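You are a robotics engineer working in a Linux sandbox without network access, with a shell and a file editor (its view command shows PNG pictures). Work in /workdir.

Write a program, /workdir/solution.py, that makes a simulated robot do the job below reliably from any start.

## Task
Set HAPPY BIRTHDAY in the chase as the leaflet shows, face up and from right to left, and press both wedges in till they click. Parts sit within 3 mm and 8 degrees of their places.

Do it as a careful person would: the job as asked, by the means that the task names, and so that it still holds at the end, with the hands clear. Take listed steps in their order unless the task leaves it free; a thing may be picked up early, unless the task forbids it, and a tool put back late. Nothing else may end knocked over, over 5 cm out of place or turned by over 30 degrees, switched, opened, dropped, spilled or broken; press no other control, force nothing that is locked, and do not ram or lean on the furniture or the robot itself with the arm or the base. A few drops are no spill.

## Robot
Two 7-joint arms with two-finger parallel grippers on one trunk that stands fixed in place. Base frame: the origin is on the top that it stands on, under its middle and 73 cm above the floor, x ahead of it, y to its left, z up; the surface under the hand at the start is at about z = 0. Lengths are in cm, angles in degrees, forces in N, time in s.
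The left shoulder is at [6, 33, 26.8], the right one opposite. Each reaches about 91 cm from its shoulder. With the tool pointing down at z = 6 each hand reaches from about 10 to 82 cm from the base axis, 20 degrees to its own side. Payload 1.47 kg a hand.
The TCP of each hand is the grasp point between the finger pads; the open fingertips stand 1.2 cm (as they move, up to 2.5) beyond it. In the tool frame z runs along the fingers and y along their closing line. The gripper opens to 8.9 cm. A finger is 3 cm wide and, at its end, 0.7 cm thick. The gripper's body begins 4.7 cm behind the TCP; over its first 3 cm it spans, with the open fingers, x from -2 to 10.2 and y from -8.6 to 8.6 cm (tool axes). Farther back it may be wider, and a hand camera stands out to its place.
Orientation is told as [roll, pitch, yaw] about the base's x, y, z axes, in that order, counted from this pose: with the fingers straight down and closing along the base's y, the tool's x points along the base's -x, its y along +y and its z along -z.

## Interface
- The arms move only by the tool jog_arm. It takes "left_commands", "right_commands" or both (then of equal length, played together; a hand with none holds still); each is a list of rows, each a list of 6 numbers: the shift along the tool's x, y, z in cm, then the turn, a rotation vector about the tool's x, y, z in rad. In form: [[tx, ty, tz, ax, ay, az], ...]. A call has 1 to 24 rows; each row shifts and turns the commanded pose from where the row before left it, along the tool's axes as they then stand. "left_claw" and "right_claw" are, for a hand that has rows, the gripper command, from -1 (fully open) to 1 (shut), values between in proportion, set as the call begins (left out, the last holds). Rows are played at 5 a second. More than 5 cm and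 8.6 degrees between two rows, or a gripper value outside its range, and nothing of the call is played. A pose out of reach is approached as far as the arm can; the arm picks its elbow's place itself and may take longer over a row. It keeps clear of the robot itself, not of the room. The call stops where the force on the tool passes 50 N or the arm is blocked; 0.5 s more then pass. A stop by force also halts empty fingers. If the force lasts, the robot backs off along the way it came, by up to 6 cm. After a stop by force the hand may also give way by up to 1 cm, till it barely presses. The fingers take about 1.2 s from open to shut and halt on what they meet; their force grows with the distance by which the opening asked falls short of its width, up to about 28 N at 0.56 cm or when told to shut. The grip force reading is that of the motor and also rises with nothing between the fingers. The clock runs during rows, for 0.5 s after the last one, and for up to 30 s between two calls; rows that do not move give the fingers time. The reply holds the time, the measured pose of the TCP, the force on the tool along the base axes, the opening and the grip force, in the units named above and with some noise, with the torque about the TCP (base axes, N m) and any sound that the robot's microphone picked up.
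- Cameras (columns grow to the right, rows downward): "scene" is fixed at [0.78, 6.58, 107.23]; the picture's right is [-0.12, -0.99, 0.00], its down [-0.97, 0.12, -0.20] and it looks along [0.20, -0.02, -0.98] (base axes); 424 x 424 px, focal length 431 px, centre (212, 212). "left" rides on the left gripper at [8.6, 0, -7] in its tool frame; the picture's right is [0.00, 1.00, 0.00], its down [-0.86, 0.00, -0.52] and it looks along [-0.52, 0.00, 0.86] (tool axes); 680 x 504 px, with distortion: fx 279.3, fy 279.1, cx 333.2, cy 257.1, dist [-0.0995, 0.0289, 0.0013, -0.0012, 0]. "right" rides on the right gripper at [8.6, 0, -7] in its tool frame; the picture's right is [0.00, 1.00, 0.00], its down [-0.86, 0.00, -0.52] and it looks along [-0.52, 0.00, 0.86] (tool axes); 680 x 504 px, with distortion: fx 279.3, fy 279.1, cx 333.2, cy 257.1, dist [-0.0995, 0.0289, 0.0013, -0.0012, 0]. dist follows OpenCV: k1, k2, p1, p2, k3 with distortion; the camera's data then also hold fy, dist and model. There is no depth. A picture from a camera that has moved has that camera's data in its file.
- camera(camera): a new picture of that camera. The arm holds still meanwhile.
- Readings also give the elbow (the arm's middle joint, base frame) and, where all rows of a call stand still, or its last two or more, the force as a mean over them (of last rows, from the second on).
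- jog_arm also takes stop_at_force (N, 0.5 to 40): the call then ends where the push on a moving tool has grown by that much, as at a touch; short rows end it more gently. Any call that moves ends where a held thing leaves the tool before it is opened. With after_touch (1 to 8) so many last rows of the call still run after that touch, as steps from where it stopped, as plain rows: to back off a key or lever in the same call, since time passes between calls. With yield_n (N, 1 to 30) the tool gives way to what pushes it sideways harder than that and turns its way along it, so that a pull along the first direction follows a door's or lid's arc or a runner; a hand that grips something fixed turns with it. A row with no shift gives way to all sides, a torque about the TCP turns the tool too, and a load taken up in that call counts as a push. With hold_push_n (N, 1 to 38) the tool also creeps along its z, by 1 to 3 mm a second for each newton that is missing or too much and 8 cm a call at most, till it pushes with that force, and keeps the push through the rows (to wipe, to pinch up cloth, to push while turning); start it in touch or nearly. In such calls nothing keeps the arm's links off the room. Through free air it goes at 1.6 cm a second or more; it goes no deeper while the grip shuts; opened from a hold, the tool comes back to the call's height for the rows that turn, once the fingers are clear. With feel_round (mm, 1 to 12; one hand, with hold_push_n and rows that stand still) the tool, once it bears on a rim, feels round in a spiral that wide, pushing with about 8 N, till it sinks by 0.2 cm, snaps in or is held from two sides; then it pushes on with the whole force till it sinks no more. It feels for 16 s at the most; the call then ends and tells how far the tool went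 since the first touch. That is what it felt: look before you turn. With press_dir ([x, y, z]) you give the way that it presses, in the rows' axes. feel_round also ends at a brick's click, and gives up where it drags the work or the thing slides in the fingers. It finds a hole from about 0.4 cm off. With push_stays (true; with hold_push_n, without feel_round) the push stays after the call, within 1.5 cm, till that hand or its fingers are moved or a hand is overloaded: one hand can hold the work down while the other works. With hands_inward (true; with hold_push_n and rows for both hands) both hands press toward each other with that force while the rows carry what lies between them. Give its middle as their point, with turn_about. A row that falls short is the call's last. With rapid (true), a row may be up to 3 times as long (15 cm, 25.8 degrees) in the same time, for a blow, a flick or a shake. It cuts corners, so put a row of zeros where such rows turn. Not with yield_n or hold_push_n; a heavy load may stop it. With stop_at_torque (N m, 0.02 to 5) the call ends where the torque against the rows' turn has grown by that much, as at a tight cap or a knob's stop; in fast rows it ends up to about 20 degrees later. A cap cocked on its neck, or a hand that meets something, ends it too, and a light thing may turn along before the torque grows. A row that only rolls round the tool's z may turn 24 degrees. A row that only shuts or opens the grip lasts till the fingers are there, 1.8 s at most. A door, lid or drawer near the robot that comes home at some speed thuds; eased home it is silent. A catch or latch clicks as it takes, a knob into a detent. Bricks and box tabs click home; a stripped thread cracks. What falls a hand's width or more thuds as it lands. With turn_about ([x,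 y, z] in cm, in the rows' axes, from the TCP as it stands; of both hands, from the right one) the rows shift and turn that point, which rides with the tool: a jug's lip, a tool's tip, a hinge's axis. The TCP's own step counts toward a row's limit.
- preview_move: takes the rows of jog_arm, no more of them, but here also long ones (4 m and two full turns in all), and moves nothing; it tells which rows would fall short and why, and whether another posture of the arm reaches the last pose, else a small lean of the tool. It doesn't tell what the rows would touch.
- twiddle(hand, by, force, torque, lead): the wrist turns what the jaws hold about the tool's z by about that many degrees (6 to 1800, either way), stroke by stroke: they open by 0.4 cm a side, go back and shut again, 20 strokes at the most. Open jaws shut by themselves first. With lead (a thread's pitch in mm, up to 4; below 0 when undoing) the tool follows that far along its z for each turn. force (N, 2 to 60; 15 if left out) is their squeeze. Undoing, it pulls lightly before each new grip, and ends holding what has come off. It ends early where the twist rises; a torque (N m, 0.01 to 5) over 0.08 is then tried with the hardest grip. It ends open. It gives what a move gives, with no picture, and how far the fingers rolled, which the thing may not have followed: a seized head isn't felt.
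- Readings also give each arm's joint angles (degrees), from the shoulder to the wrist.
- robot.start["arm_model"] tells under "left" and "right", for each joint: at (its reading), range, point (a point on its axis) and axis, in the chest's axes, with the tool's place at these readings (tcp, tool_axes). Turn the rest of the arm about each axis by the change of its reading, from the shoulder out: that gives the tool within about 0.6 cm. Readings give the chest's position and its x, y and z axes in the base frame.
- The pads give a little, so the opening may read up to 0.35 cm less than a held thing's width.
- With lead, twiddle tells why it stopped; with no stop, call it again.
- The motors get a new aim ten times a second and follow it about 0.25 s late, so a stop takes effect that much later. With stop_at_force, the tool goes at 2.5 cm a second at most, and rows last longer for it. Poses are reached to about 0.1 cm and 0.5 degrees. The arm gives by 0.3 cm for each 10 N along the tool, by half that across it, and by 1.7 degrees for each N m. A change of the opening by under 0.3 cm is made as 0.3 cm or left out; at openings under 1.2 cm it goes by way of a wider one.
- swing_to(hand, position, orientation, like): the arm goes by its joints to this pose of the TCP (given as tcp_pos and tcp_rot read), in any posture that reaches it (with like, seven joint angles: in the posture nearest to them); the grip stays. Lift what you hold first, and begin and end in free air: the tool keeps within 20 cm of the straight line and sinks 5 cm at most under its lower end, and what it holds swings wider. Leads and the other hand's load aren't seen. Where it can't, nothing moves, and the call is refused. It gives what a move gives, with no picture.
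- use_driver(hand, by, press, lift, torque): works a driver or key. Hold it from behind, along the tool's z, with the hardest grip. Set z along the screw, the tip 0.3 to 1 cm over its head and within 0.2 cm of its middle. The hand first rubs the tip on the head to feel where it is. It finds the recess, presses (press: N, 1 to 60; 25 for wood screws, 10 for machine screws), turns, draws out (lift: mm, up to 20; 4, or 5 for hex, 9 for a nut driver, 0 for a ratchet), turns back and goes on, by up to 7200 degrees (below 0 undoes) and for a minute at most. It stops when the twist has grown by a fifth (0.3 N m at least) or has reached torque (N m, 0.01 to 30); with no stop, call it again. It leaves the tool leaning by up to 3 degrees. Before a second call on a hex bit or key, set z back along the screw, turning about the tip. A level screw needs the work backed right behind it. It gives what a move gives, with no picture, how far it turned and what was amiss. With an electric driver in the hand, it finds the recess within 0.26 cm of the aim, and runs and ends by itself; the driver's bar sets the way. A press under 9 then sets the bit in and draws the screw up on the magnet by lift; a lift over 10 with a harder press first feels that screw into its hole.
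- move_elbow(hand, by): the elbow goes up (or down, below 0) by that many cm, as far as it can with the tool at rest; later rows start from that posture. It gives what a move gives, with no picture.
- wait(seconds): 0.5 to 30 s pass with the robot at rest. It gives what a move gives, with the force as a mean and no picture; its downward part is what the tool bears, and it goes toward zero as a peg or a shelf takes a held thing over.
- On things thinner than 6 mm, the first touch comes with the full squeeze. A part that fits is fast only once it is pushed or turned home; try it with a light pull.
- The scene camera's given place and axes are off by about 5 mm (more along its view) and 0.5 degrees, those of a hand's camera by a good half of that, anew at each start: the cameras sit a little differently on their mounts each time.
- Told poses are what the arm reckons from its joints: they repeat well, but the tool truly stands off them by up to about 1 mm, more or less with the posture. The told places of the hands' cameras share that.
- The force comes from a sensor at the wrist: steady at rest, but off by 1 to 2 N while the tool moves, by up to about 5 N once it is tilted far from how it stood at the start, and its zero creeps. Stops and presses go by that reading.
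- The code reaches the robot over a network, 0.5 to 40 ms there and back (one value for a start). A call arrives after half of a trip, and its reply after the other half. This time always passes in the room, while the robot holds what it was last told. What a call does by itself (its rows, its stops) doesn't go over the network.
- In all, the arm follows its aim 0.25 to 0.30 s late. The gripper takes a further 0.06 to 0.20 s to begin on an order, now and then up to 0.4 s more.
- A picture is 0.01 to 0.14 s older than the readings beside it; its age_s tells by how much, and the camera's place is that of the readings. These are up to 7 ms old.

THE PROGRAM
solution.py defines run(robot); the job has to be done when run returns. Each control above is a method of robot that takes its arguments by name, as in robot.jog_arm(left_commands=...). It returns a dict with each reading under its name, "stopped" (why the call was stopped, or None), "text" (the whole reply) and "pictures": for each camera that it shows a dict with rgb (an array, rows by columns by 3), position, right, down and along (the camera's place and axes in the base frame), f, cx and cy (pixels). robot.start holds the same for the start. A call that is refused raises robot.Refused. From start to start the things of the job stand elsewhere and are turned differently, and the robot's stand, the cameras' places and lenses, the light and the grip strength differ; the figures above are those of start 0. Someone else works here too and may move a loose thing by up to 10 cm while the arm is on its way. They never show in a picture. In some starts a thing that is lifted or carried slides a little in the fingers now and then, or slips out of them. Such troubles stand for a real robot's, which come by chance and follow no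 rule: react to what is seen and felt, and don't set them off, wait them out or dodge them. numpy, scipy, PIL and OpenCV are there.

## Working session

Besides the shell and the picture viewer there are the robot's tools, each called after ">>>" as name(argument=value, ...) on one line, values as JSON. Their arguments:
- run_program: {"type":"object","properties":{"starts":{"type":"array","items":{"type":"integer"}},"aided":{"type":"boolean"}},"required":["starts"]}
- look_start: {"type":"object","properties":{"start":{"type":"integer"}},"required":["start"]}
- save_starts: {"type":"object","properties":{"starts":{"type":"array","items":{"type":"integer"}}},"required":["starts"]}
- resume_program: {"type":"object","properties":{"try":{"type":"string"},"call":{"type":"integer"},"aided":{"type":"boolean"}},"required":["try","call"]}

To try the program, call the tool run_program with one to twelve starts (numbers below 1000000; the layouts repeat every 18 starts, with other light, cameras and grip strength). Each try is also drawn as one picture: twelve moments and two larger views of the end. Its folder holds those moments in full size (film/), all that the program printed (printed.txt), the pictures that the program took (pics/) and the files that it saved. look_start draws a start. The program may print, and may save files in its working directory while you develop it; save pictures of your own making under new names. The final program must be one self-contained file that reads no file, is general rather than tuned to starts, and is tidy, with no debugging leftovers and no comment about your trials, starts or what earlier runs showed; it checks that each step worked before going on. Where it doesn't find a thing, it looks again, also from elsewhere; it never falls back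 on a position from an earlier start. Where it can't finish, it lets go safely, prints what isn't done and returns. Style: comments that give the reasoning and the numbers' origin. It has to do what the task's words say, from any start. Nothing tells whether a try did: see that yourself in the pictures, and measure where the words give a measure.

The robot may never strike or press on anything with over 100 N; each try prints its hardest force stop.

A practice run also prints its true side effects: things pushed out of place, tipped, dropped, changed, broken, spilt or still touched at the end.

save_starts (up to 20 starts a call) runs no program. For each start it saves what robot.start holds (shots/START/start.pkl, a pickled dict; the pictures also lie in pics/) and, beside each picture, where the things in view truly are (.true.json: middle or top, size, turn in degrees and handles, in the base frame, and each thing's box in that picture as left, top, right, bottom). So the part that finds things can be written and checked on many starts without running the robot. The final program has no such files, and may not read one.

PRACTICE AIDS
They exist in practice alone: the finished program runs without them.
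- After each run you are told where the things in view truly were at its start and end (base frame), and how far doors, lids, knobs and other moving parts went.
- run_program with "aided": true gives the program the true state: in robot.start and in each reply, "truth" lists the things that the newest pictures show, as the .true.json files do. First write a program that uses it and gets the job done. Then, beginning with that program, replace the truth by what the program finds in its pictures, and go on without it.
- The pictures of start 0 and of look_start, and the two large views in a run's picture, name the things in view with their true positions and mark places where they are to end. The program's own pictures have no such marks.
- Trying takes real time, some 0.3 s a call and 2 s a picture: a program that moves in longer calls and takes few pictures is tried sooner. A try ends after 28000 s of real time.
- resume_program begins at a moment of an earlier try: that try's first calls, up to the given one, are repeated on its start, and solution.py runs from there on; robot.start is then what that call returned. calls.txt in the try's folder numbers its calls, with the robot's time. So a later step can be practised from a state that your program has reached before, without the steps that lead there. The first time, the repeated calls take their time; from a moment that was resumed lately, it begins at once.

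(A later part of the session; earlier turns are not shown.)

```bash
cd /workdir && cat parts/35_shapes.py parts/40_room.py parts/45_find.py parts/46_spots.py
```

```text
# ---------------------------------------------------------------- the things of the job
# All sizes were measured in close pictures. A part's origin is the middle of the face that it
# stands on in the chase, and its axes are then the chase's: x to the right as seen from the
# FRONT label, y to the back, z up.

BODY, TYPE_HIGH, ROW_DEPTH = 2.15, 2.3, 2.6     # a block without and with its raised sign
RIM, BAR_HIGH = 0.9, 1.4                        # above the chase's floor
BED = np.array([8.42, 3.51])                    # half of the chase's inside
FLOOR = 1.1                                     # the chase's floor above the mat


def stroke(x0, x1, y0, y1, slant=0.0):
    return [(x0, y0), (x1, y0), (x1 + slant, y1), (x0 + slant, y1)]


def bowl(left, y0, y1):
    """A letter's round part, from its stem to the left: 0.42 thick there, 0.36 above and below."""
    t, high = np.linspace(-np.pi / 2, np.pi / 2, 13), (y1 - y0) / 2
    wide = min(high + 0.2, 1.1)
    outer, inner = ([(0.3, y0 + dy), *np.c_[left + wide - (wide - dx) * np.cos(t),
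                                            y0 + high + (high - dy) * np.sin(t)], (0.3, y1 - dy)]
                    for dx, dy in ((0, 0), (0.42, 0.36)))
    return outer + inner[::-1]


def head(x0, x1):
    return stroke(x0, x1, 0.75, 1.1)


def foot(x0, x1):
    return stroke(x0, x1, -1.1, -0.75)


def stem(x, top=1.1):
    return stroke(x - 0.21, x + 0.21, -1.1, top)


# The signs as they show from above, that is mirrored.
SIGNS = {
    "A": [stroke(-0.82, -0.4, -1.1, 1.1, 0.68), stroke(0.4, 0.82, -1.1, 1.1, -0.66), head(0, 0.47),
          stroke(-0.4, 0.4, -0.48, -0.15), foot(-0.86, -0.17), foot(0.17, 0.86)],
    "B": [stem(0.43), head(0.3, 0.86), foot(0.3, 0.86), bowl(-0.79, -0.14, 1.1), bowl(-0.86, -1.1, 0.2)],
    "D": [stem(0.47), head(0.3, 0.86), foot(0.3, 0.86), bowl(-0.86, -1.1, 1.1)],
    "H": [stem(-0.51), stem(0.51), stroke(-0.5, 0.5, -0.16, 0.19), head(-0.86, -0.15),
          head(0.15, 0.86), foot(-0.86, -0.15), foot(0.15, 0.86)],
    "I": [stem(0), head(-0.49, 0.49), foot(-0.49, 0.49)],
    "P": [stem(0.41), head(0.3, 0.86), foot(-0.1, 0.86), bowl(-0.86, -0.35, 1.1)],
    "R": [stem(0.44), head(0.3, 0.86), foot(0.05, 0.86), bowl(-0.74, -0.28, 1.1),
          stroke(-0.86, -0.44, -1.1, 0, 0.58), foot(-0.86, -0.38)],
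    "T": [stem(0), head(-0.86, 0.86), foot(-0.49, 0.49), stroke(-0.86, -0.5, 0.36, 1),
          stroke(0.5, 0.86, 0.36, 1)],
    "Y": [stem(0, 0), foot(-0.49, 0.49), head(-0.9, -0.1), head(0.1, 0.9),
          stroke(-0.22, 0.2, -0.18, 0.9, -0.58), stroke(-0.2, 0.22, -0.18, 0.9, 0.58)],
    "star": [[(radius * np.cos(k * np.pi / 8), radius * np.sin(k * np.pi / 8))
              for k, radius in enumerate((1.18, 0.53) * 8)]]}
WIDTH = {sign: {"I": 1.3, "star": 2.65}.get(sign, 2.0) for sign in SIGNS}


def drawn(sign):
    """A block's face at 100 cells a cm, 1 where the sign is; the first index runs along x."""
    half = np.array([WIDTH[sign], ROW_DEPTH]) / 2
    face = np.zeros(np.rint(200 * half).astype(int), np.uint8)
    for outline in SIGNS[sign]:
        cv2.fillPoly(face, [np.rint((outline + half) * 100 - 0.5).astype(np.int32)[:, ::-1]], 1)
    return face


def block_shape(width, sign=None):
    x, y = width / 2, ROW_DEPTH / 2
    edges = prism(rectangle(-x, x, -y, y, 0), (0, 0, BODY))
    outlines = cv2.findContours(drawn(sign), cv2.RETR_LIST, cv2.CHAIN_APPROX_NONE)[0] if sign else ()
    for outline in outlines:
        corners = (cv2.approxPolyDP(outline, 2, True)[:, 0, ::-1] + 0.5) / 100 - (x, y)
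        for a, b in loop(corners):
            if np.linalg.norm(b - a) > 0.17:
                # The sign's walls are dark too, so on the near side it seems to end at their foot.
                out = np.cross((*(b - a), 0), EZ)
                edges += [((*a, BODY), (*b, BODY), out), ((*a, TYPE_HIGH), (*b, TYPE_HIGH), -out)]
    return Shape(edges, [((-x, -y, 0), (x, y, BODY))])


def chase_shape():
    (x, y), notch = BED, 0.85
    end = np.array([(x, -y), (x, -notch), (9.22, -notch), (9.22, notch), (x, notch), (x, y)])
    edges = prism(np.c_[np.r_[end, -end], np.zeros(12)], (0, 0, RIM))
    edges += prism(rectangle(-10.4, 10.4, -5.09, 5.09, -FLOOR), (0, 0, FLOOR + RIM))
    edges += loop(rectangle(-4.02, 4.02, -4.85, -3.79, RIM))
    solids = [((-10.4, -5.09, -FLOOR), (10.4, 5.09, 0))]
    for sx, sy in itertools.product((1, -1), repeat=2):
        solids += [np.sort(np.array(pair) * (sx, sy, 1), 0) for pair in (
            ((-1, y, -1), (10.4, 5.09, RIM)), ((x, notch, -1), (10.4, 5.09, RIM)),
            ((9.22, -1, -1), (10.4, 5.09, RIM)))]
    return Shape(edges, solids, 0.3)


def wedge_shape(long=0.65, tip=0.41):
    """Both broad faces are chamfered toward the tip; the bend between them doesn't show."""
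    side = [(x, -1.25, z) for x, z in ((tip, 0), (0.7, long), (0.7, 3.4), (-0.7, 3.4), (-0.7, long), (-tip, 0))]
    edges = [(a, b) for a, b in prism(side, (0, 2.5, 0)) if not a[2] == b[2] == long]
    return Shape(edges, [((-0.7, -1.25, long), (0.7, 1.25, 3.4)), ((-tip, -1.25, 0), (tip, 1.25, 3.4))], 0.15)


def bar_shape(x=9.15, y=0.8):
    """Only its ends tell where it lies lengthwise, so their short edges count threefold."""
    edges = prism(rectangle(-x, x, -y, y, 0), (0, 0, BAR_HIGH))
    return Shape(edges + 2 * [(a, b) for a, b in edges if a[0] == b[0]], [((-x, -y, 0), (x, y, BAR_HIGH))])


SHAPES = {sign: block_shape(WIDTH[sign], sign) for sign in SIGNS}
PLAIN = {"narrow block": 1.3, "block": 2.0, "wide block": 2.6}      # blocks whose sign isn't known
SHAPES.update({kind: block_shape(width) for kind, width in PLAIN.items()})
SHAPES["wedge"] = wedge_shape()
SHAPES["bar"] = bar_shape()
SHAPES["chase"] = chase_shape()


# ---------------------------------------------------------------- the room

MAT_TOP = 0.9                           # measured by touch; the table is z = 0
MAT_HALF = np.array([15.0, 37.0])


def furniture(mat):
    """The mat and what stands round it, measured in pictures and with about 1 cm to spare."""
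    leaflet = mat @ Pose((MAT_HALF[0] + 1.6, 0, 0), turn(EY, -51))
    return [Box.spanning(mat, (*-MAT_HALF, -5), (*MAT_HALF, MAT_TOP)),
            Box.spanning(leaflet, (0, -23, -25), (32, 23, 0)),
            Box.spanning(mat, (-5.7, -62, 0), (23, -MAT_HALF[1] - 2.0, 10)),    # the two bins
            Box.spanning(mat, (-4.4, MAT_HALF[1] + 3.2, 0), (21, 62, 10)),
            Box.spanning(mat, (-150, -150, 0), (150, -61, 200)),                # the wall on the right
            Box.spanning(mat, (27, -150, 0), (150, 150, 200))]                  # the window and its sill


# The mast of the scene camera between the arms, and the plate that it stands on.
MAST = [Box.spanning(Pose(), (-8, -4.8, 0), (4.8, 4.8, 110)),
        Box.spanning(Pose(), (-8, -3, 10), (9.5, 3, 15))]


@functools.cache
def finger_points(gap):
    """Points on both fingers (tool frame, as balls of no size), closer together than any part is thin."""
    half, tip = gap / 2, fingertip(gap)
    plate = itertools.product(np.linspace(-1.55, 1.55, 5), (half, half + 0.72), tip - np.arange(4))
    rib = itertools.product((-1, 0, 1), (half + 1.35,), (tip - 0.85, tip - 2, tip - 3.2))
    points = np.pad([*plate, *rib], ((0, 0), (0, 1)))
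    return np.r_[points, points * (1, -1, 1, 1)]


@functools.cache
def hand_balls(gap):
    """Balls (x, y, z, radius) round the linkage, the gripper's body, the camera and the wrist."""
    half, tip = gap / 2, fingertip(gap)
    side = np.array([(0, half + 0.9, tip - 4.4, 1.3), (0, half + 2.6, tip - 5.8, 1.3),
                     (0, min(half + 4, 7.4), tip - 7, 1.3), (0, 2.5, -6.8, 3.0), (0, 1.5, -11, 3.7)])
    middle = [(0, 0, -6.8, 3.0), (-3.9, 0, -9.8, 2.3), (9.3, 0, -8.1, 2.1), (6, 0, -10.5, 1.0),
              (0, 0, -16, 4.4), (0, 0, -20.5, 4.2), (0, 0, -25, 4.2)]
    return np.r_[side, side * (1, -1, 1, 1), middle]


def arm_balls(chain, q):
    """Balls round the upper arm and the forearm, for rows of joint angles."""
    joints = chain.forward(q)[0]
    balls = [np.c_[joints[:, a] + share * (joints[:, b] - joints[:, a]), np.full(len(q), radius)]
             for a, b, share, radius in ((1, 3, 0.35, 9), (1, 3, 0.7, 8), (3, 4, 0, 10), (3, 4, 0.3, 9),
                                         (3, 4, 0.55, 7), (3, 4, 0.8, 7), (3, 4, 1, 7))]
    return np.stack(balls, 1)


def placed(pose, balls):
    return np.c_[pose(balls[:, :3]), balls[:, 3]]


def clearance(balls, boxes):
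    """The least distance from the boxes and the table, for each row of balls."""
    least = balls[..., 2] - balls[..., 3]
    for box in boxes:
        least = np.minimum(least, box.distance(balls[..., :3]) - balls[..., 3])
    return least.min(-1)


def column(x, y, foot, radius, height):
    """Points round an upright column with a wider flange at its foot."""
    ring = np.array([turn(EZ, angle)[:, 0] for angle in range(0, 360, 30)])
    return np.r_[(x, y, 0) + foot * ring, (x, y, 1.5) + foot * ring, (x, y, height) + radius * ring]


# ---------------------------------------------------------------- finding things

# Features are differences of logarithms, so that a colour cast only adds a constant to them.
def greenness(rgb):
    return np.log(rgb + 8) @ (-1.0, 1.0, 0.0)


MAT_GREEN = 0.15        # each camera's red is scaled so that the mat has this greenness


def greyness(rgb):
    """The chase against both the green mat and the wooden table."""
    return np.log(rgb + 8) @ (0.3, -1.3, 1.0)


def redness(rgb):
    """What is redder than the table, that is the brown bar and the wedges."""
    return np.clip(-0.18 - greenness(rgb), 0, 0.15)


def inkiness(rgb):
    """A sign against its wood. The signs are glossy, so their lack of yellow counts as well."""
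    return rgb @ (0.0, -1.0, 0.6)


def patchwork(half, step, *patches):
    """A template of the given half size, painted with (x0, x1, y0, y1, value) in turn."""
    xs, ys = (np.arange(-round(h / step), round(h / step) + 1) * step for h in half)
    template = np.zeros((len(xs), len(ys)), np.float32)
    for x0, x1, y0, y1, value in patches:
        cover = np.outer(np.clip(np.minimum(xs - x0, x1 - xs) / step + 0.5, 0, 1),
                         np.clip(np.minimum(ys - y0, y1 - ys) / step + 0.5, 0, 1))
        template += cover * (value - template)
    return template


def match(views, feature, plane, templates, step, slack, yaws):
    """Slides the templates over a plane, up to slack cm from its origin and turned by the yaws.

    Gives (correlation, name, pose) for each template and yaw, the best first.
    """
    size = np.max([template.shape for template in templates.values()], 0) + 2 * round(slack / step)
    n = int(np.hypot(*size) / 2) + 1
    points = plane(plane_grid(*[np.arange(-n, n + 1) * step] * 2))
    samples = [view.sample(points) for view in views]
    count = sum(seen.astype(int) for _, seen in samples)
    if not count.any():
        return []
    values = sum(feature(rgb) * seen for rgb, seen in samples) / np.maximum(count, 1)
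    values = np.where(count, values - np.median(values[count > 0]), 0).astype(np.float32)
    # A faint chequer keeps blank stretches from correlating by chance.
    floor = 0.25 * values[count > 0].std() * (np.indices(size).sum(0) % 2).astype(np.float32)
    found = []
    for yaw in yaws:
        R = turn(EZ, yaw)
        to_values = np.c_[R[:2, :2], n - R[:2, :2] @ (size - 1) / 2][::-1][:, [1, 0, 2]]
        patch = floor + cv2.warpAffine(values, to_values, (int(size[1]), int(size[0])),
                                       flags=cv2.INTER_LINEAR | cv2.WARP_INVERSE_MAP)
        for name, template in templates.items():
            scores = cv2.matchTemplate(patch, template, cv2.TM_CCOEFF_NORMED)
            _, score, _, (j, i) = cv2.minMaxLoc(scores)
            x, y = ((i, j) - (np.array(scores.shape) - 1) / 2) * step
            found.append((score, name, plane @ Pose(R @ (x, y, 0), R)))
    return sorted(found, key=lambda one: -one[0])


def find_mat(views, near, slack, yaws):
    (x, y), step = MAT_HALF, 0.2 if slack < 5 else 0.5
    template = patchwork(MAT_HALF + 2, step, (-99, 99, -99, 99, -1), (-x, x, -y, y, 1),
                         (2 - x, x - 2, 2 - y, y - 2, 0.2))
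    found = match(views, greenness, near.shifted(MAT_TOP * EZ), {"mat": template}, step, slack, yaws)
    return found[0][2].shifted(-MAT_TOP * EZ)


def find_chase(views, near, slack, yaws):
    """A rough pose from its grey rim; the yellow label tells the front."""
    step = 0.2 if slack < 5 else 0.4
    template = patchwork((11.8, 6.5), step, (-99, 99, -99, 99, -1), (-10.4, 10.4, -5.09, 5.09, 1),
                         (-BED[0], BED[0], -BED[1], BED[1], 0), (-4.02, 4.02, -4.85, -3.79, -2.5))
    found = match(views, greyness, near.shifted(RIM * EZ), {"chase": template}, step, slack, yaws)
    return (found[0][2].shifted(-RIM * EZ), found[0][0]) if found else (near, 0.0)


def calibrate(views, chase, mount):
    """Sets the camera's offset on its mount from views all round the chase.

    Each picture alone tells where the chase is as seen from the camera; only the right offset
    makes them agree on one level chase at its known height. Gives the chase's pose, or None.
    """
    shape = SHAPES["chase"]

    def chase_at(x):
        return flat_pose(x[6], x[7], MAT_TOP + FLOOR, x[8])

    def misfit(x):
        off = [view.project(chase_at(x)(points), view.told.nudged(x[:6])) - pixels
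               for view, points, pixels in sights]
        # The points of a picture err together, by the arm's own reckoning, so they count as
        # rough (3 pixels). The mount is told to about 0.3 cm and 0.3 degrees.
        off = np.concatenate(off).ravel() / 3
        return np.r_[off / np.sqrt(np.hypot(1, off)), x[:6] / 0.3]

    x = np.r_[mount, chase.p[:2], bearing(chase.R[:, 0])]
    for reach in (4, 3, 2):
        sights = []
        for view in views:
            starts = [chase_at(x), find_chase([view], chase_at(x), 2, np.arange(-4, 5))[0]]
            pose, support = max((fit(shape, start, [view], (0.3, 0.3, 0.3, 0.4, 0.4, 0.6), reach=reach)
                                 for start in starts), key=lambda one: one[1])
            if support > 0.45:
                points = shape.points[shape.visible(pose, view)][::10]
                sights.append((view, points, view.project(pose(points))))
        if len(sights) < 3:
            return None
        x = least_squares(misfit, x).x
        mount[:] = x[:6]
    return chase_at(x)


def find_spots(views, mat, area, known):
    """Places in the area (x0, x1, y0, y1) where something lies that is none of the known solids.

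    On the mat anything that isn't green counts. On the table the blocks have the wood's own
    colour, so there it is sharp edges that count. Gives (strength, point), the clearest first.
    """
    step = 0.2
    xs, ys = np.arange(area[0], area[1], step), np.arange(area[2], area[3], step)
    points = plane_grid(xs, ys, MAT_TOP)
    beyond = (abs(mat.local(points)[..., :2]) - MAT_HALF).max(-1)
    total, count = np.zeros((2, len(xs), len(ys)), np.float32)
    for view in views:
        eye = view.camera.p
        rgb, seen = view.sample(points)
        hidden = cv2.dilate((~seen).astype(np.uint8), np.ones((5, 5)))
        for corners in known:
            # What a solid hides is the shadow that it would cast from the camera's place.
            rays = np.c_[corners[:, :2], np.minimum(corners[:, 2], 0.85 * eye[2])] - eye
            shadow = eye[:2] + rays[:, :2] * (MAT_TOP - eye[2]) / rays[:, 2:]
            cells = ((shadow - (xs[0], ys[0])) / step)[:, ::-1].astype(np.int32)
            cv2.fillConvexPoly(hidden, cv2.convexHull(cells), 1)
        green, on_mat = greenness(rgb), (beyond < -0.3) & (hidden == 0)
        odd = np.zeros(beyond.shape)
        if on_mat.any():
            odd += on_mat * np.clip((np.percentile(green[on_mat], 60) - green - 0.14) / 0.1, 0, 1)
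        light = cv2.GaussianBlur(np.log(rgb.mean(2) + 8), (0, 0), 0.7)
        slope = np.hypot(*np.gradient(light, step))
        odd += (beyond > 1.0) * np.clip((slope - 0.15) / 0.3, 0, 1)
        # Near, steep views tell more than far, slanting ones.
        weight = (hidden == 0) * (eye[2] / ((points - eye) ** 2).sum(2)) ** 2
        total, count = total + weight * odd, count + weight
    odd = ndimage.gaussian_filter(total / np.maximum(count, 1e-9), 0.8 / step)
    peaks = np.argwhere((odd == ndimage.maximum_filter(odd, round(2.2 / step))) & (odd > 0.1))
    return sorted(((odd[i, j], points[i, j]) for i, j in peaks), key=lambda spot: -spot[0])
```

```bash
cd /workdir && cat parts/47_recognise.py parts/48_astray.py
```

```text
class Thing:
    """A part where it was last seen. kind is a key of SHAPES."""

    def __init__(self, kind, pose, score=0.0):
        self.kind, self.shape, self.pose, self.score = kind, SHAPES[kind], pose, score
        self.examined = False           # seen from all sides
        # A star looks the same after a quarter turn; only the fingers can tell its width from its depth.
        self.gauged = kind != "star"

    @property
    def box(self):
        return Box.spanning(self.pose, self.shape.low, self.shape.high)

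    @property
    def centre(self):
        return self.box.pose.p

    @property
    def upright(self):
        """Whether it is a block that lies flat with its sign up."""
        return self.kind in SIGNS and self.pose.R[2, 2] > 0.99

    @property
    def symmetries(self):
        """The turns that leave it as it was."""
        step = 90 if not self.gauged else 180 if self.kind in ("star", "H", "I", "bar", "wedge") else 360
        return [flat_pose(0, 0, 0, yaw) for yaw in range(0, 360, step)]

    def moved(self, frame):
        thing = copy.copy(self)
        thing.pose = frame @ self.pose
        return thing


SIGN_AT = (BODY + TYPE_HIGH) / 2
FACES = {sign: cv2.GaussianBlur(drawn(sign).astype(np.float32), (0, 0), 6)[5::10, 5::10].copy() for sign in SIGNS}
FREE = np.array([0.5, 0.5, 0.5, 8.0, 8.0, 8.0])             # how far a first guess may be off,
RESTING = np.array([0.5, 0.5, 0.002, .03, .03, 8.0])        # and one of a part that lies flat
# The six ways that a box can lie, as the turn from its place in the chase.
RESTS = [np.eye(3), turn(EY, 90), turn(EY, -90), turn(EX, 90), turn(EX, -90), turn(EX, 180)]


def ground(mat, point):
    return MAT_TOP if (abs(mat.local(point)[:2]) < MAT_HALF + 0.3).all() else 0.0


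def along_sight(view, point, rise):
    """The shift that raises a point by so much and keeps it at its place in the picture."""
    way = view.camera.p - point
    return way * rise / way[2]


def facing(pose, view):
    """The sine of the angle at which the camera looks at a block's face."""
    return unit(pose.local(view.camera.p) - SIGN_AT * EZ)[2]


def likeness(sign, pose, views):
    """How well the pictures of a block's face correlate with the sign, give or take 0.1 cm."""
    face, scores, weights = FACES[sign], [0.0], [1e-6]
    xs, ys = ((np.arange(n) - (n - 1) / 2) * 0.1 for n in face.shape)
    points = plane_grid(xs, ys, SIGN_AT) + plane_grid(*[np.array([-0.1, 0, 0.1])] * 2).reshape(-1, 1, 1, 3)
    for view in views:
        rgb, seen = view.sample(pose(points))
        seen = seen.all(0)
        # The flatter the view, the more a sign's own walls hide it; under 20 degrees wholly.
        if seen.mean() > 0.6 and facing(pose, view) > 0.34:
            ink, drawing = inkiness(rgb[:, seen]), face[seen] - face[seen].mean()
            scores.append(max(ink @ drawing / len(drawing) / drawing.std() / np.hypot(ink.std(1), 0.06 * ink.mean(1))))
            weights.append((facing(pose, view) - 0.3) ** 2)
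    return np.average(scores, weights=weights)


def settled(kind, pose, views, mat, others):
    """A guess fitted to the pictures, and set down on the mat or the table. Gives pose, support."""
    shape = SHAPES[kind]
    pose, support = fit(shape, pose, views, FREE, others, reach=4)
    corners = pose(shape.corners)
    middle, up = corners.mean(0), pose.R[:, abs(pose.R[2]).argmax()]
    tilt = swing(up * np.sign(up[2]), EZ)
    flat = np.linalg.norm(tilt) < 11        # on the mat's edge a block leans by 18 degrees or more
    if flat:
        pose = Pose(middle + spin(tilt) @ (pose.p - middle), spin(tilt) @ pose.R)
        corners = pose(shape.corners)
    lowest = corners[corners[:, 2].argmin()]
    rise = ground(mat, middle if flat else lowest) - lowest[2]
    if abs(rise) > 1.2:
        return pose, 0.5 * support
    pose = pose.shifted(along_sight(views[0], middle, rise))
    return fit(shape, pose, views, RESTING if flat else (0.3, 0.3, 0.02, 4, 4, 4), others, reach=2)


def judged(kind, guess, views, mat, others):
    """The part that a guess leads to, with the score that its edges and its sign earn."""
    pose, support = settled(kind, guess, views, mat, others)
    return Thing(kind, pose, 0.7 * likeness(kind, pose, views) + 0.3 * support if kind in SIGNS else support)


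def read_sign(views, planes, slack, yaws, mat, others):
    """The block whose sign lies on one of the planes and fits the pictures best."""
    found = []
    for plane in planes:
        view = max(views, key=lambda view: plane.local(view.camera.p)[2] / np.linalg.norm(view.camera.p - plane.p) ** 2)
        if unit(plane.local(view.camera.p))[2] > 0.4:
            found += match([view], inkiness, plane, FACES, 0.1, slack, yaws)
    found.sort(key=lambda one: -one[0])
    things = [Thing("I", planes[0])]
    # A plain I also fits parts of other letters, so the best guesses of several signs are tried.
    for sign in list(dict.fromkeys(sign for score, sign, _ in found if score > 0.45))[:4]:
        face = next(pose for _, name, pose in found if name == sign)
        # The star has eight points, so only the block's edges tell how it is turned.
        for yaw in (0, 45) if sign == "star" else (0,):
            things.append(judged(sign, face @ flat_pose(0, 0, -SIGN_AT, yaw), views, mat, others))
    return max(things, key=lambda thing: thing.score)


def read_upright(views, point, mat, others):
    plane = Pose(point + along_sight(views[0], point, ground(mat, point) + SIGN_AT - point[2]))
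    return read_sign(views, [plane], 1.6, range(0, 360, 10), mat, others)


def read_sides(views, box, mat, others):
    """The sign on any face of a block whose outline is known."""
    planes = [box.pose @ Pose(rest[:, 2] * box.half, rest) for rest in RESTS]
    return read_sign(views, planes, 0.6, [yaw + by for yaw in range(0, 360, 90) for by in (-5, 0, 5)], mat, others)


TOLL = 0.2          # about what an edge map holds at a place taken at random


def edge_maps(view):
    """For twelve directions: how near each pixel is to a sharp edge that runs that way."""
    down, right = np.gradient(cv2.GaussianBlur(np.log(view.rgb + 20), (0, 0), 1), axis=(0, 1))
    maps = []
    for angle in np.radians(np.arange(0, 180, 15)):
        c, s = np.cos(angle), np.sin(angle)
        along, across = np.linalg.norm([c * right + s * down, c * down - s * right], axis=3).astype(np.float32)
        # Taking off the slope round about leaves nothing of a soft shadow.
        sharp = np.clip((across - 1.5 * along - cv2.GaussianBlur(across, (0, 0), 4)) / 0.015, 0, 1)
        maps.append(cv2.GaussianBlur(cv2.dilate(sharp * view.open, np.ones((3, 3))), (0, 0), 1.5))
    return np.array(maps)


def lying_poses(kind, point, mat):
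    """All the ways, 15 degrees apart, that a part can lie about a point."""
    local = mat.local(point)
    beyond = abs(local[:2]) - MAT_HALF
    stands = [(np.eye(3), level) for level, can in ((0.0, beyond.max() > -1), (MAT_TOP, beyond.max() < 1.5)) if can]
    if -1 < beyond.max() < 3:
        # What has slid half off the mat leans away from it, by 18 to 32 degrees.
        out = mat.R[:, beyond.argmax()] * np.sign(local[beyond.argmax()])
        stands.append((turn(np.cross(EZ, out), 24), 0.0))
    shape = SHAPES[kind]
    for rest, yaw, (tilt, level) in itertools.product(RESTS, range(0, 180, 15), stands):
        if kind == "wedge" or rest[2].sum() > 0:        # a box looks the same upside down
            R = tilt @ turn(EZ, yaw) @ rest
            pose = Pose(point - R @ (shape.low + shape.high) / 2, R)
            yield pose.shifted(EZ * (level - pose(shape.corners)[:, 2].min()))


def edge_points(shape, pose, view, others, every):
    """Some of a shape's visible edge points, and the edge map that each of them belongs in."""
    seen = np.flatnonzero(shape.visible(pose, view, others))[::every]
    points = pose(shape.points[seen])
    way = bearing(view.project(points + 0.01 * shape.tangents[seen] @ pose.R.T) - view.project(points))
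    return points, np.rint(way / 15).astype(int) % 12


def cells(view, points):
    """The rows and columns of the pixels at which points are seen."""
    pixels = np.clip(np.rint(view.project(points)).astype(int), 0, np.subtract(view.open.shape[::-1], 1))
    return pixels[..., 1], pixels[..., 0]


def votes(shape, pose, shifts, views, maps, others):
    """For each shift of the pose, how well the shape's edges lie on those in the pictures."""
    score = np.zeros(len(shifts))
    for view, edges in zip(views, maps):
        points, ways = edge_points(shape, pose, view, others, 3)
        # A sum, less a toll for each point: a shape too small can't win by fitting a part.
        score += (edges[(ways, *cells(view, points + shifts[:, None]))] - TOLL).sum(1)
    return score


def find_outline(views, point, kinds, mat, others):
    """The part within 2 cm of a point, however it lies, by its edges in views from several sides."""
    maps = [edge_maps(view) for view in views]
    shifts = plane_grid(*[np.arange(-2, 2.1, 0.25)] * 2).reshape(-1, 3)
    guesses = []
    for kind in kinds:
        for pose in lying_poses(kind, point, mat):
            score = votes(SHAPES[kind], pose, shifts, views, maps, others)
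            guesses.append((score.max(), kind, pose.shifted(shifts[score.argmax()])))
    guesses.sort(key=lambda guess: -guess[0])
    things = [judged(kind, pose, views, mat, others) for _, kind, pose in guesses[:8]]
    return max(things, key=lambda thing: (thing.score - 0.15) * len(thing.shape.points))


# Against the mat's 0.15 in greenness, wood has -0.2, the bar -0.35 and a wedge -0.7.
RED = {"wedge": -0.36, "bar": -0.1}
END_FOR_END = Pose((0, 0, 3.4), turn(EX, 180))


def is_red(kind, pose, views):
    """From 0 to 1: whether a part has its colour. Half of it may be white with gloss."""
    shape, view = SHAPES[kind], views[0]
    middle = (shape.low + shape.high) / 2
    rgb, seen = view.sample(pose(middle + np.r_[0.3 * (shape.corners - middle), 0.7 * (shape.corners - middle)]))
    return min(1.0, 2 * np.mean(seen & (greenness(rgb) < RED[kind])))


def read_wedge(views, point, mat, others):
    rgb, seen = views[0].sample(point + plane_grid(*[np.arange(-1.5, 1.6, 0.25)] * 2))
    if np.mean(seen & (greenness(rgb) < RED["wedge"])) < 0.3:
        return Thing("wedge", Pose(point))
    wedge = find_outline(views, point, ["wedge"], mat, others)
    # The chamfers are all that tells its ends apart.
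    ends = [settled("wedge", wedge.pose @ end, views, mat, others) for end in (Pose(), END_FOR_END)]
    pose, support = max(ends, key=lambda end: end[1])
    return Thing("wedge", pose, support * is_red("wedge", pose, views))


def fit_bar(pose, views, play, others, tilts=(0,)):
    """An edge is found only from a few pixels off, so the fit sets out from places all along the bar."""
    starts = [pose.nudged(np.array([x, 0, 0, 0, tilt, 0])) for x in np.arange(-0.6, 0.61, 0.15) for tilt in tilts]
    return max((fit(SHAPES["bar"], start, views, play, others, 4, pose.R) for start in starts), key=lambda one: one[1])


def find_bar(views, near, slack, yaws, mat, others):
    """The bar is the one strip that is less green than both its sides, on the mat and on the table."""
    step, guesses = 0.15 if slack < 5 else 0.3, []
    template = patchwork((10.2, 1.9), step, (-99, 99, -99, 99, 1), (-9.2, 9.2, -0.9, 0.9, 0))
    for view in views:
        found = match([view], greenness, near.shifted(0.9 * EZ), {"bar": template}, step, slack, yaws)
        # The strip of table between the mat and the leaflet looks much the same.
        guesses += [one for one in found if all(box.distance(one[2].p) > 2.5 for box in furniture(mat)[1:])][:1]
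    best = Thing("bar", near)
    for rank, (fitness, _, pose) in enumerate(sorted(guesses, key=lambda guess: -guess[0])[:4]):
        pose = pose.shifted(EZ * (ground(mat, pose.p) - pose.p[2]))
        seeing = sorted(views, key=lambda view: np.linalg.norm(view.camera.p - pose.p) + 99 * ~view.shows(pose.p))
        fits = [fit_bar(pose, seeing[:2], RESTING, others)]
        if rank == 0 and fits[0][1] < 0.55:
            # If it has fallen, it may lie across a block or the chase. A freer fit always gains a little.
            for rise in (0.7, 1.4, 2.1):
                raised = pose.shifted(along_sight(seeing[0], pose.p, rise))
                raised, support = fit_bar(raised, seeing[:3], (0.5, 0.5, 0.5, 1, 3, 3), others, range(-12, 13, 4))
                fits.append((raised, support - 0.1))
        pose, support = max(fits, key=lambda one: one[1])
        score = np.sqrt(max(0, fitness * support)) * is_red("bar", pose, seeing)
        best = Thing("bar", pose, score) if score > best.score else best
    return best


# ---------------------------------------------------------------- a part that fell on the chase

def strangeness(view, ground_points, warm_solids):
    """1 where wood or red shows in place of the grey chase or the green mat, and -0.5 where
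    these show, for no part can be there."""
    warm = np.clip((-0.04 - greenness(view.rgb)) / 0.08, 0, 1)
    cool = np.zeros(warm.shape, np.float32)
    view.paint(cool, ground_points, 1)
    for corners in warm_solids:
        view.paint(cool, corners, 0)
    return (view.open * (warm * cool - 0.5 * (1 - warm))).astype(np.float32)


def all_turns():
    """Turns of a box, about 15 degrees apart: its z axis on a spiral over half the sphere."""
    for k, yaw in itertools.product(range(92), range(0, 180, 15)):
        yield turn(EZ, 137.5 * k) @ turn(EY, np.degrees(np.arccos(1 - k / 91))) @ turn(EZ, yaw - 137.5 * k)


def find_astray(views, kind, chase, mat, known):
    """The part that lies in or on the chase beside the known ones, in any pose, or None."""
    frame, shape = Thing("chase", chase), SHAPES[kind]
    around = mat(plane_grid(np.arange(-14.5, 15), np.arange(-36.5, 37), MAT_TOP)).reshape(-1, 3)
    around = np.r_[around[frame.box.distance(around) < 7], frame.box.corners()]
    marks = [chase(rectangle(-4.2, 4.2, -5, -3.6, RIM)), chase(rectangle(-BED[0], -6.8, -BED[1], BED[1], 0))]
    strange = [strangeness(view, around, marks + [thing.box.corners(0.2) for thing in known]) for view in views]
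    solids = frame.shape.boxes(chase) + [thing.box for thing in known]

    def depth(points):
        return -np.min([box.distance(points) for box in solids], 0)

    # The middle of a part shows as strange from all sides that see it.
    middles = chase(np.mgrid[-11.5:11.6:0.3, -6.3:6.4:0.3, 0.6:3.9:0.3].reshape(3, -1).T)
    middles = middles[depth(middles) < -0.55]
    blobs = [cv2.GaussianBlur(image, (0, 0), 8) for image in strange]
    merit = sum(blob[cells(view, middles)] for view, blob in zip(views, blobs))
    log("  astray merit", round(float(merit.max()), 2), chase.local(middles[merit.argmax()]))
    if merit.max() < 0.3:
        return None
    middle = middles[merit.argmax()]
    solids = [box for box in solids if box.distance(middle) < 4]

    maps = [edge_maps(view) for view in views]
    for view, edges in zip(views, maps):
        for thing in (frame, *known):           # their edges speak neither for nor against
            points, ways = edge_points(thing.shape, thing.pose, view, solids, 1)
            for way, row, column in zip(ways, *cells(view, points)):
                edges[way, max(0, row - 2):row + 3, max(0, column - 2):column + 3] = TOLL
    shifts = np.mgrid[(slice(-0.9, 1, 0.3),) * 3].reshape(3, -1).T
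    centre = (shape.low + shape.high) / 2
    inside = centre + 0.75 * (shape.corners - centre)
    guesses = []
    for R in all_turns():
        pose = Pose(middle - chase.R @ R @ centre, chase.R @ R)
        points = pose(inside) + shifts[:, None]
        free = depth(points).max(1) < 0.1
        if free.any():
            score = votes(shape, pose, shifts[free], views, maps, solids)
            score += sum(image[cells(view, points[free])].sum(1) for view, image in zip(views, strange))
            guesses.append((score.max(), pose.shifted(shifts[free][score.argmax()])))
    guesses.sort(key=lambda guess: -guess[0])
    things = [Thing(kind, *fit(shape, pose, views, FREE, solids, reach=4)) for _, pose in guesses[:12]]
    return max(things, key=lambda thing: thing.score - depth(thing.pose(shape.points)).max(), default=None)
```

```bash
cd /workdir && cat parts/50_hand.py
```

```text
# ---------------------------------------------------------------- moving one hand

class Trouble(Exception):
    """A step did not work; the caller tries it another way or gives up safely."""


class Dropped(Trouble):
    """A part has left the fingers; thing is where it was last held."""

    def __init__(self, thing):
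        super().__init__(f"the {thing.kind} slipped out of the fingers")
        self.thing = thing


class ChaseMoved(Trouble):
    """The chase has to be found again."""


class Missing(Exception):
    """No search has brought a part to light, so there is no use in trying on."""


ROOMY = (2.0, 1.5, 1.5)         # the clearances (see room_at) that a swing has to keep


def lifted(pose, height):
    """Raised as steeply as the open fingers can slide along a part."""
    return pose.shifted(height * unit(EZ - pose.R[:, 1] * pose.R[2, 1]))


class Hand:
    """One arm with its gripper and camera. world holds the readings and the obstacles."""

    def __init__(self, world, name):
        self.world, self.robot, self.name = world, world.robot, name
        start = self.robot.start
        chest = Pose(start["chest position"], np.array(start["chest axes"]).T)
        self.chain = Chain(start["arm_model"][name], chest)
        self.aim = self.pose            # the commanded pose, which rows start from
        self.mount = np.zeros(6)        # the camera's offset from its told place
        self.gain = np.ones(3)          # takes the colour cast out of its pictures
        self.held = None                # the Thing in its fingers, posed in the tool frame
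        self.other = None
        self.trail = []                 # the postures that it has passed
        # It waits high over its own side, from where its camera sees the whole table.
        waiting = Pose(self.chain.shoulder * (1, 0.9, 0) + (22, 0, 48), tool_axes(180, 20))
        self.waiting = self.postures([waiting])[0][0]

    def reading(self, key):
        return self.world.readings[f"{self.name}_{key}"]

    @property
    def pose(self):
        angles = Rotation.from_euler("xyz", self.reading("tcp_rot"), degrees=True)
        return Pose(self.reading("tcp_pos"), angles.as_matrix() @ DOWN)

    @property
    def joints(self):
        return np.array(self.reading("joint angles"), float)

    @property
    def gap(self):
        return round(float(self.reading("finger_gap")), 2)

    @property
    def force(self):
        return np.array(self.reading("ft_force"), float)

    @property
    def parked(self):
        return abs(self.joints - self.waiting).max() < 10

    def note(self, reply):
        self.world.readings = reply
        self.world.clicks += any(word in reply.get("heard", "") for word in ("snap", "click"))
        if self.held and (self.gap < 0.8 or "left the tool" in (reply["stopped"] or "")):
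            lost, self.held, self.aim = self.held, None, self.pose
            raise Dropped(lost.moved(self.pose))

    def look(self):
        picture = self.robot.camera(camera=self.name)["pictures"][self.name]
        # The pads give, so on a held part they stand wider than the opening reads.
        return View(picture, self.gap + 0.25 * bool(self.held), self.mount, self.gain)

    def poses_at(self, q):
        return [Pose(p, R) for p, R in zip(*self.chain.forward(np.atleast_2d(q))[2:])]

    # ---- planning

    def room_for(self, poses, q, gaps, boxes, other_at=None):
        """Clearance in cm of the fingers, and of the rest of the arm, at each pose."""
        other_at = self.other.waiting if other_at is None else other_at
        fingers, hand = (np.array([placed(pose, balls(gap)) for pose, gap in zip(poses, gaps)])
                         for balls in (finger_points, hand_balls))
        mine = np.concatenate([hand, arm_balls(self.chain, q)], 1)
        theirs = np.r_[placed(self.other.poses_at(other_at)[0], hand_balls(self.other.gap)),
                       arm_balls(self.other.chain, other_at[None])[0], [(*self.other.chain.shoulder, 7.5)]]
        apart = np.linalg.norm(mine[:, :, None, :3] - theirs[:, :3], axis=3) - mine[:, :, None, 3] - theirs[:, 3]
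        rest = np.minimum(clearance(mine, boxes), apart.min((1, 2)))
        # Both arms stand on columns of 4.5 cm radius; the robot itself keeps 2 to 3 cm off them.
        both = np.concatenate([fingers, hand], 1)
        for shoulder in (self.chain.shoulder, self.other.chain.shoulder):
            off = both[..., :3] - shoulder
            off[..., 2] = np.maximum(off[..., 2], 0)
            rest = np.minimum(rest, (np.linalg.norm(off, axis=2) - both[..., 3]).min(1) - 7.0)
        return clearance(fingers, boxes), rest

    def postures(self, poses, swivels=(0, 25, -25, 50, -50), judge=None):
        """Joint angles for each pose, with the elbow as upright as may be, and a cost: 0 for an
        easy posture, infinite where there is none. judge(indices, angles) adds to the cost."""
        best, cost = np.zeros((len(poses), 7)), np.full(len(poses), np.inf)
        for swivel in swivels:
            todo = np.flatnonzero(cost > 0.5 + abs(swivel) / 50)
            if not len(todo):
                break
            q, margin = self.chain.inverse([poses[i] for i in todo], swivel)
            price = abs(swivel) / 50 + np.maximum(0, 14 - margin) / 8
            # An almost straight elbow can't follow small corrections.
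            able = (margin > 4) & (q[:, 3] > 28)
            price[~able] = np.inf
            if judge and able.any():
                price[able] += judge(todo[able], q[able])
            better = price < cost[todo]
            best[todo[better]], cost[todo[better]] = q[better], price[better]
        return best, cost

    # ---- straight moves

    def rows(self, path, step):
        rows, at = [], self.aim
        for goal in path:
            d, start = at.offset_to(goal), at
            # Just under the limits of 5 cm and 8.6 degrees a row.
            n = int(max(1, np.ceil(np.linalg.norm(d[:3]) / step), np.ceil(np.linalg.norm(d[3:]) / 8.4)))
            for k in range(1, n + 1):
                there = start.nudged(d * k / n)
                row = at.offset_to(there)
                rows.append([*row[:3].tolist(), *np.radians(row[3:]).tolist()])
                at = there
        return rows

    def can_follow(self, *path):
        rows = self.rows(path, 4.0)[:24]
        return "fall short" not in self.robot.preview_move(**{f"{self.name}_commands": rows})["text"]

    def move(self, *path, step=3.0, gap=None, rests=0, **options):
        """Straight lines through the poses, then rows at rest. Tells whether the robot stopped on the way."""
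        rows, start = self.rows(path, step) + [[0.0] * 6] * rests, self.aim
        if gap is not None:
            options[f"{self.name}_claw"] = float(np.clip(1 - gap / 4.45, -1, 1))
        for i in range(0, len(rows), 24):
            self.note(self.robot.jog_arm(**{f"{self.name}_commands": rows[i:i + 24]}, **options))
            if self.world.readings["stopped"]:
                self.aim = self._stopped_on([start, *path])
                return True
        self._arrived(path[-1])
        return False

    def _stopped_on(self, path):
        """After a stop the commanded pose lies on the path, as far along as the tool got."""
        spots = [a.nudged(a.offset_to(b) * share) for a, b in zip(path, path[1:])
                 for share in np.linspace(0, 1, 200)]
        here = self.pose
        spot = min(spots, key=lambda spot: np.linalg.norm(spot.p - here.p))
        off = spot.offset_to(here)
        on_line = "row's line" in self.world.readings["stopped"]
        return spot if on_line and np.linalg.norm(off[:3]) < 0.4 and np.linalg.norm(off[3:]) < 1 else here

    def _arrived(self, goal):
        off = goal.offset_to(self.pose)
        # Poses are met to 0.1 cm and 0.5 degrees; far more than that, and the arm fell short.
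        self.aim = goal if np.linalg.norm(off[:3]) < 1.5 and np.linalg.norm(off[3:]) < 3 else self.pose

    def arrive(self, *path, **options):
        if self.move(*path, **options) or np.linalg.norm(self.pose.p - path[-1].p) > 0.5:
            raise Trouble(f"the {self.name} hand did not get where it was sent")

    def grip(self, gap):
        self.move(self.aim, gap=gap)

    # ---- long moves

    def swing(self, q, pose=None):
        """Evenly in the joints to the posture q. With its pose given, it also comes to rest there."""
        path = np.array([at.p for at in self.poses_at(np.linspace(self.joints, q, 9))])
        goal = pose or self.poses_at(q)[0]
        angles = Rotation.from_matrix(goal.R @ DOWN).as_euler("xyz", degrees=True)
        # Where a swing would stray 20 cm from the straight line or sink by 5, the robot seeks a
        # way of its own, unaware of the room. So such swings are halved well before that.
        direct = (np.linalg.norm(path - np.linspace(path[0], path[-1], 9), axis=1).max() < 12
                  and path[:, 2].min() > path[[0, -1], 2].min() - 3)
        if direct:
            try:
                self.note(self.robot.swing_to(hand=self.name, position=goal.p.tolist(),
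                                              orientation=angles.tolist(), like=q.tolist()))
            except self.robot.Refused:
                direct = False
        if not direct:
            if abs(q - self.joints).max() > 30:
                self.swing((q + self.joints) / 2)
                return self.swing(q, pose)
            # Rows may go closer to the robot's own body than swings.
            if self.can_follow(goal):
                return self.arrive(goal)
            raise Trouble(f"the {self.name} arm has no way there")
        if self.world.readings["stopped"]:
            self.aim = self.pose
            raise Trouble(f"the {self.name} arm was held up on its way")
        self.aim = goal
        # The call can return while the arm is still catching up.
        for _ in range(3 * bool(pose)):
            off = pose.offset_to(self.pose)
            if np.linalg.norm(off[:3]) > 0.15 or np.linalg.norm(off[3:]) > 0.6:
                self.note(self.robot.wait(seconds=0.5))

    def room_at(self, q, boxes):
        """For rows of joint angles: the clearance of the fingers with their load, that of the rest
        of the arm, and the hand's height over all that may lie about unseen."""
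        poses = self.poses_at(q)
        fingers, rest = self.room_for(poses, q, [self.gap] * len(q), boxes, self.other.joints)
        balls = np.r_[finger_points(self.gap), hand_balls(self.gap)]
        if self.held:
            load = np.pad(self.held.box.corners(), ((0, 0), (0, 1)))
            fingers = np.minimum(fingers, clearance(np.array([placed(pose, load) for pose in poses]), boxes))
            balls = np.r_[balls, load]
        height = clearance(np.array([placed(pose, balls) for pose in poses]), ()) - (MAT_TOP + ROW_DEPTH)
        return np.c_[fingers, rest, height]

    def course(self, a, b):
        """The postures between two, or None. A load goes on a straight line, which keeps it low
        and over the table; an empty hand goes evenly in the joints."""
        q = np.linspace(a, b, 4 + int(abs(b - a)[:6].max() / 3 + abs(b - a)[6] / 15))
        if not self.held:
            return q
        poses = self.poses_at(q)
        line = np.linspace(poses[0].p, poses[-1].p, len(q))
        q, margin = self.chain.inverse([Pose(p, pose.R) for p, pose in zip(line, poses)], seed=q)
        return q if margin.min() > -1 and abs(np.diff(q, axis=0)).max() < 20 else None

    def is_clear(self, a, b, boxes):
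        q = self.course(a, b)
        if q is None:
            return False
        room = self.room_at(q, boxes)
        # The ends were checked by whoever chose them; the way between needs more room.
        return (room.min(0) > np.min([ROOMY, room[0] - 0.3, room[-1] - 0.3], 0)).all()

    def stations(self, q, boxes):
        """Roomy postures that a way to q may pass: beside both ends, and all over the mat."""
        ends, mat = np.array([self.joints, q]), self.world.mat
        shifts = [(0, 0, 3), (0, 0, 9), (7, 0, 2), (13, 0, 6), (-6, 0, 3), (3, 8, 3), (3, -8, 3)]
        beside = [pose.shifted(shift) for pose in self.poses_at(ends) for shift in shifts]
        beside, margin = self.chain.inverse(beside, seed=np.repeat(ends, len(shifts), 0))
        grid = itertools.product((-13, -1), range(-30, 31, 15), (11,) if self.held else (11, 28))
        over, reached = self.chain.inverse([Pose(mat(point), DOWN) for point in grid])
        # With the fingers straight down, the last joint may stand as it does at either end.
        found = [beside[margin > 2]] + [np.c_[over[:, :6], np.full(len(over), end[6])][reached > -90] for end in ends]
        if not self.held:
            # The second joint lifts the hand. The way that the arm came also leads back.
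            found += [ends - 14 * np.eye(7)[1], [self.waiting, *self.trail[-20:]]]
        found = np.concatenate(found)
        found = found[((found > self.chain.limits[:, 0] + 2) & (found < self.chain.limits[:, 1] - 2)).all(1)]
        return found[(self.room_at(found, boxes) > ROOMY).all(1)]

    def way_to(self, q):
        """The postures to pass on the shortest clear way, or None. Legs are checked only as needed."""
        boxes = self.world.obstacles()
        if self.is_clear(self.joints, q, boxes):
            return [q]
        nodes = np.r_[[self.joints, q], self.stations(q, boxes)]
        # Each leg counts as 30 degrees more, so that there are few of them.
        length = (abs(nodes[:, None] - nodes) * (1, 1, 1, 1, 1, 1, 0.3)).max(2) + 30
        clear = functools.cache(lambda a, b: self.is_clear(nodes[a], nodes[b], boxes))
        for _ in range(200):
            before, way = dijkstra(length, indices=0, return_predecessors=True)[1], [1]
            if before[1] < 0:
                break
            while way[0]:
                way.insert(0, before[way[0]])
            blocked = next((leg for leg in zip(way, way[1:]) if not clear(*leg)), None)
            if blocked is None:
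                return list(nodes[way[1:]])
            length[blocked] = 0
        return None

    def short_swings(self, way):
        """A load's way in steps of about 9 cm, in which it never gets fast."""
        steps = []
        for a, b in zip([self.joints, *way], way):
            q = self.course(a, b)
            start, end = self.poses_at(np.array([a, b]))
            n = int(max(np.linalg.norm(end.p - start.p) / 9, abs(b - a)[:6].max() / 30, abs(b - a)[6] / 90)) + 1
            steps += list(q[np.linspace(0, len(q) - 1, n + 1).round().astype(int)[1:]])
        return steps

    def travel(self, q, pose=None):
        """Through free air to the posture q; the other arm gets out of the way first."""
        if pose is not None:
            self.other.park()
        # After a step that was broken off, the fingers may still be down among the parts.
        if self.room_at(self.joints[None], self.world.obstacles())[0, [0, 2]].min() < 0.5:
            self.move(lifted(self.pose, 3.0), step=1.0)
        for _ in range(3):
            way = self.way_to(q)
            if way is None:
                break
            self.trail += [self.joints, *way[:-1]]
            for via in (self.short_swings(way) if self.held else way)[:-1]:
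                self.swing(via)
                if abs(self.joints - via).max() > 30:       # the robot chose a posture of its own
                    break
            else:
                return self.swing(q, pose or self.poses_at(q)[0])
        raise Trouble(f"the {self.name} arm finds no clear way")

    def park(self):
        if not self.parked:
            self.travel(self.waiting)
```

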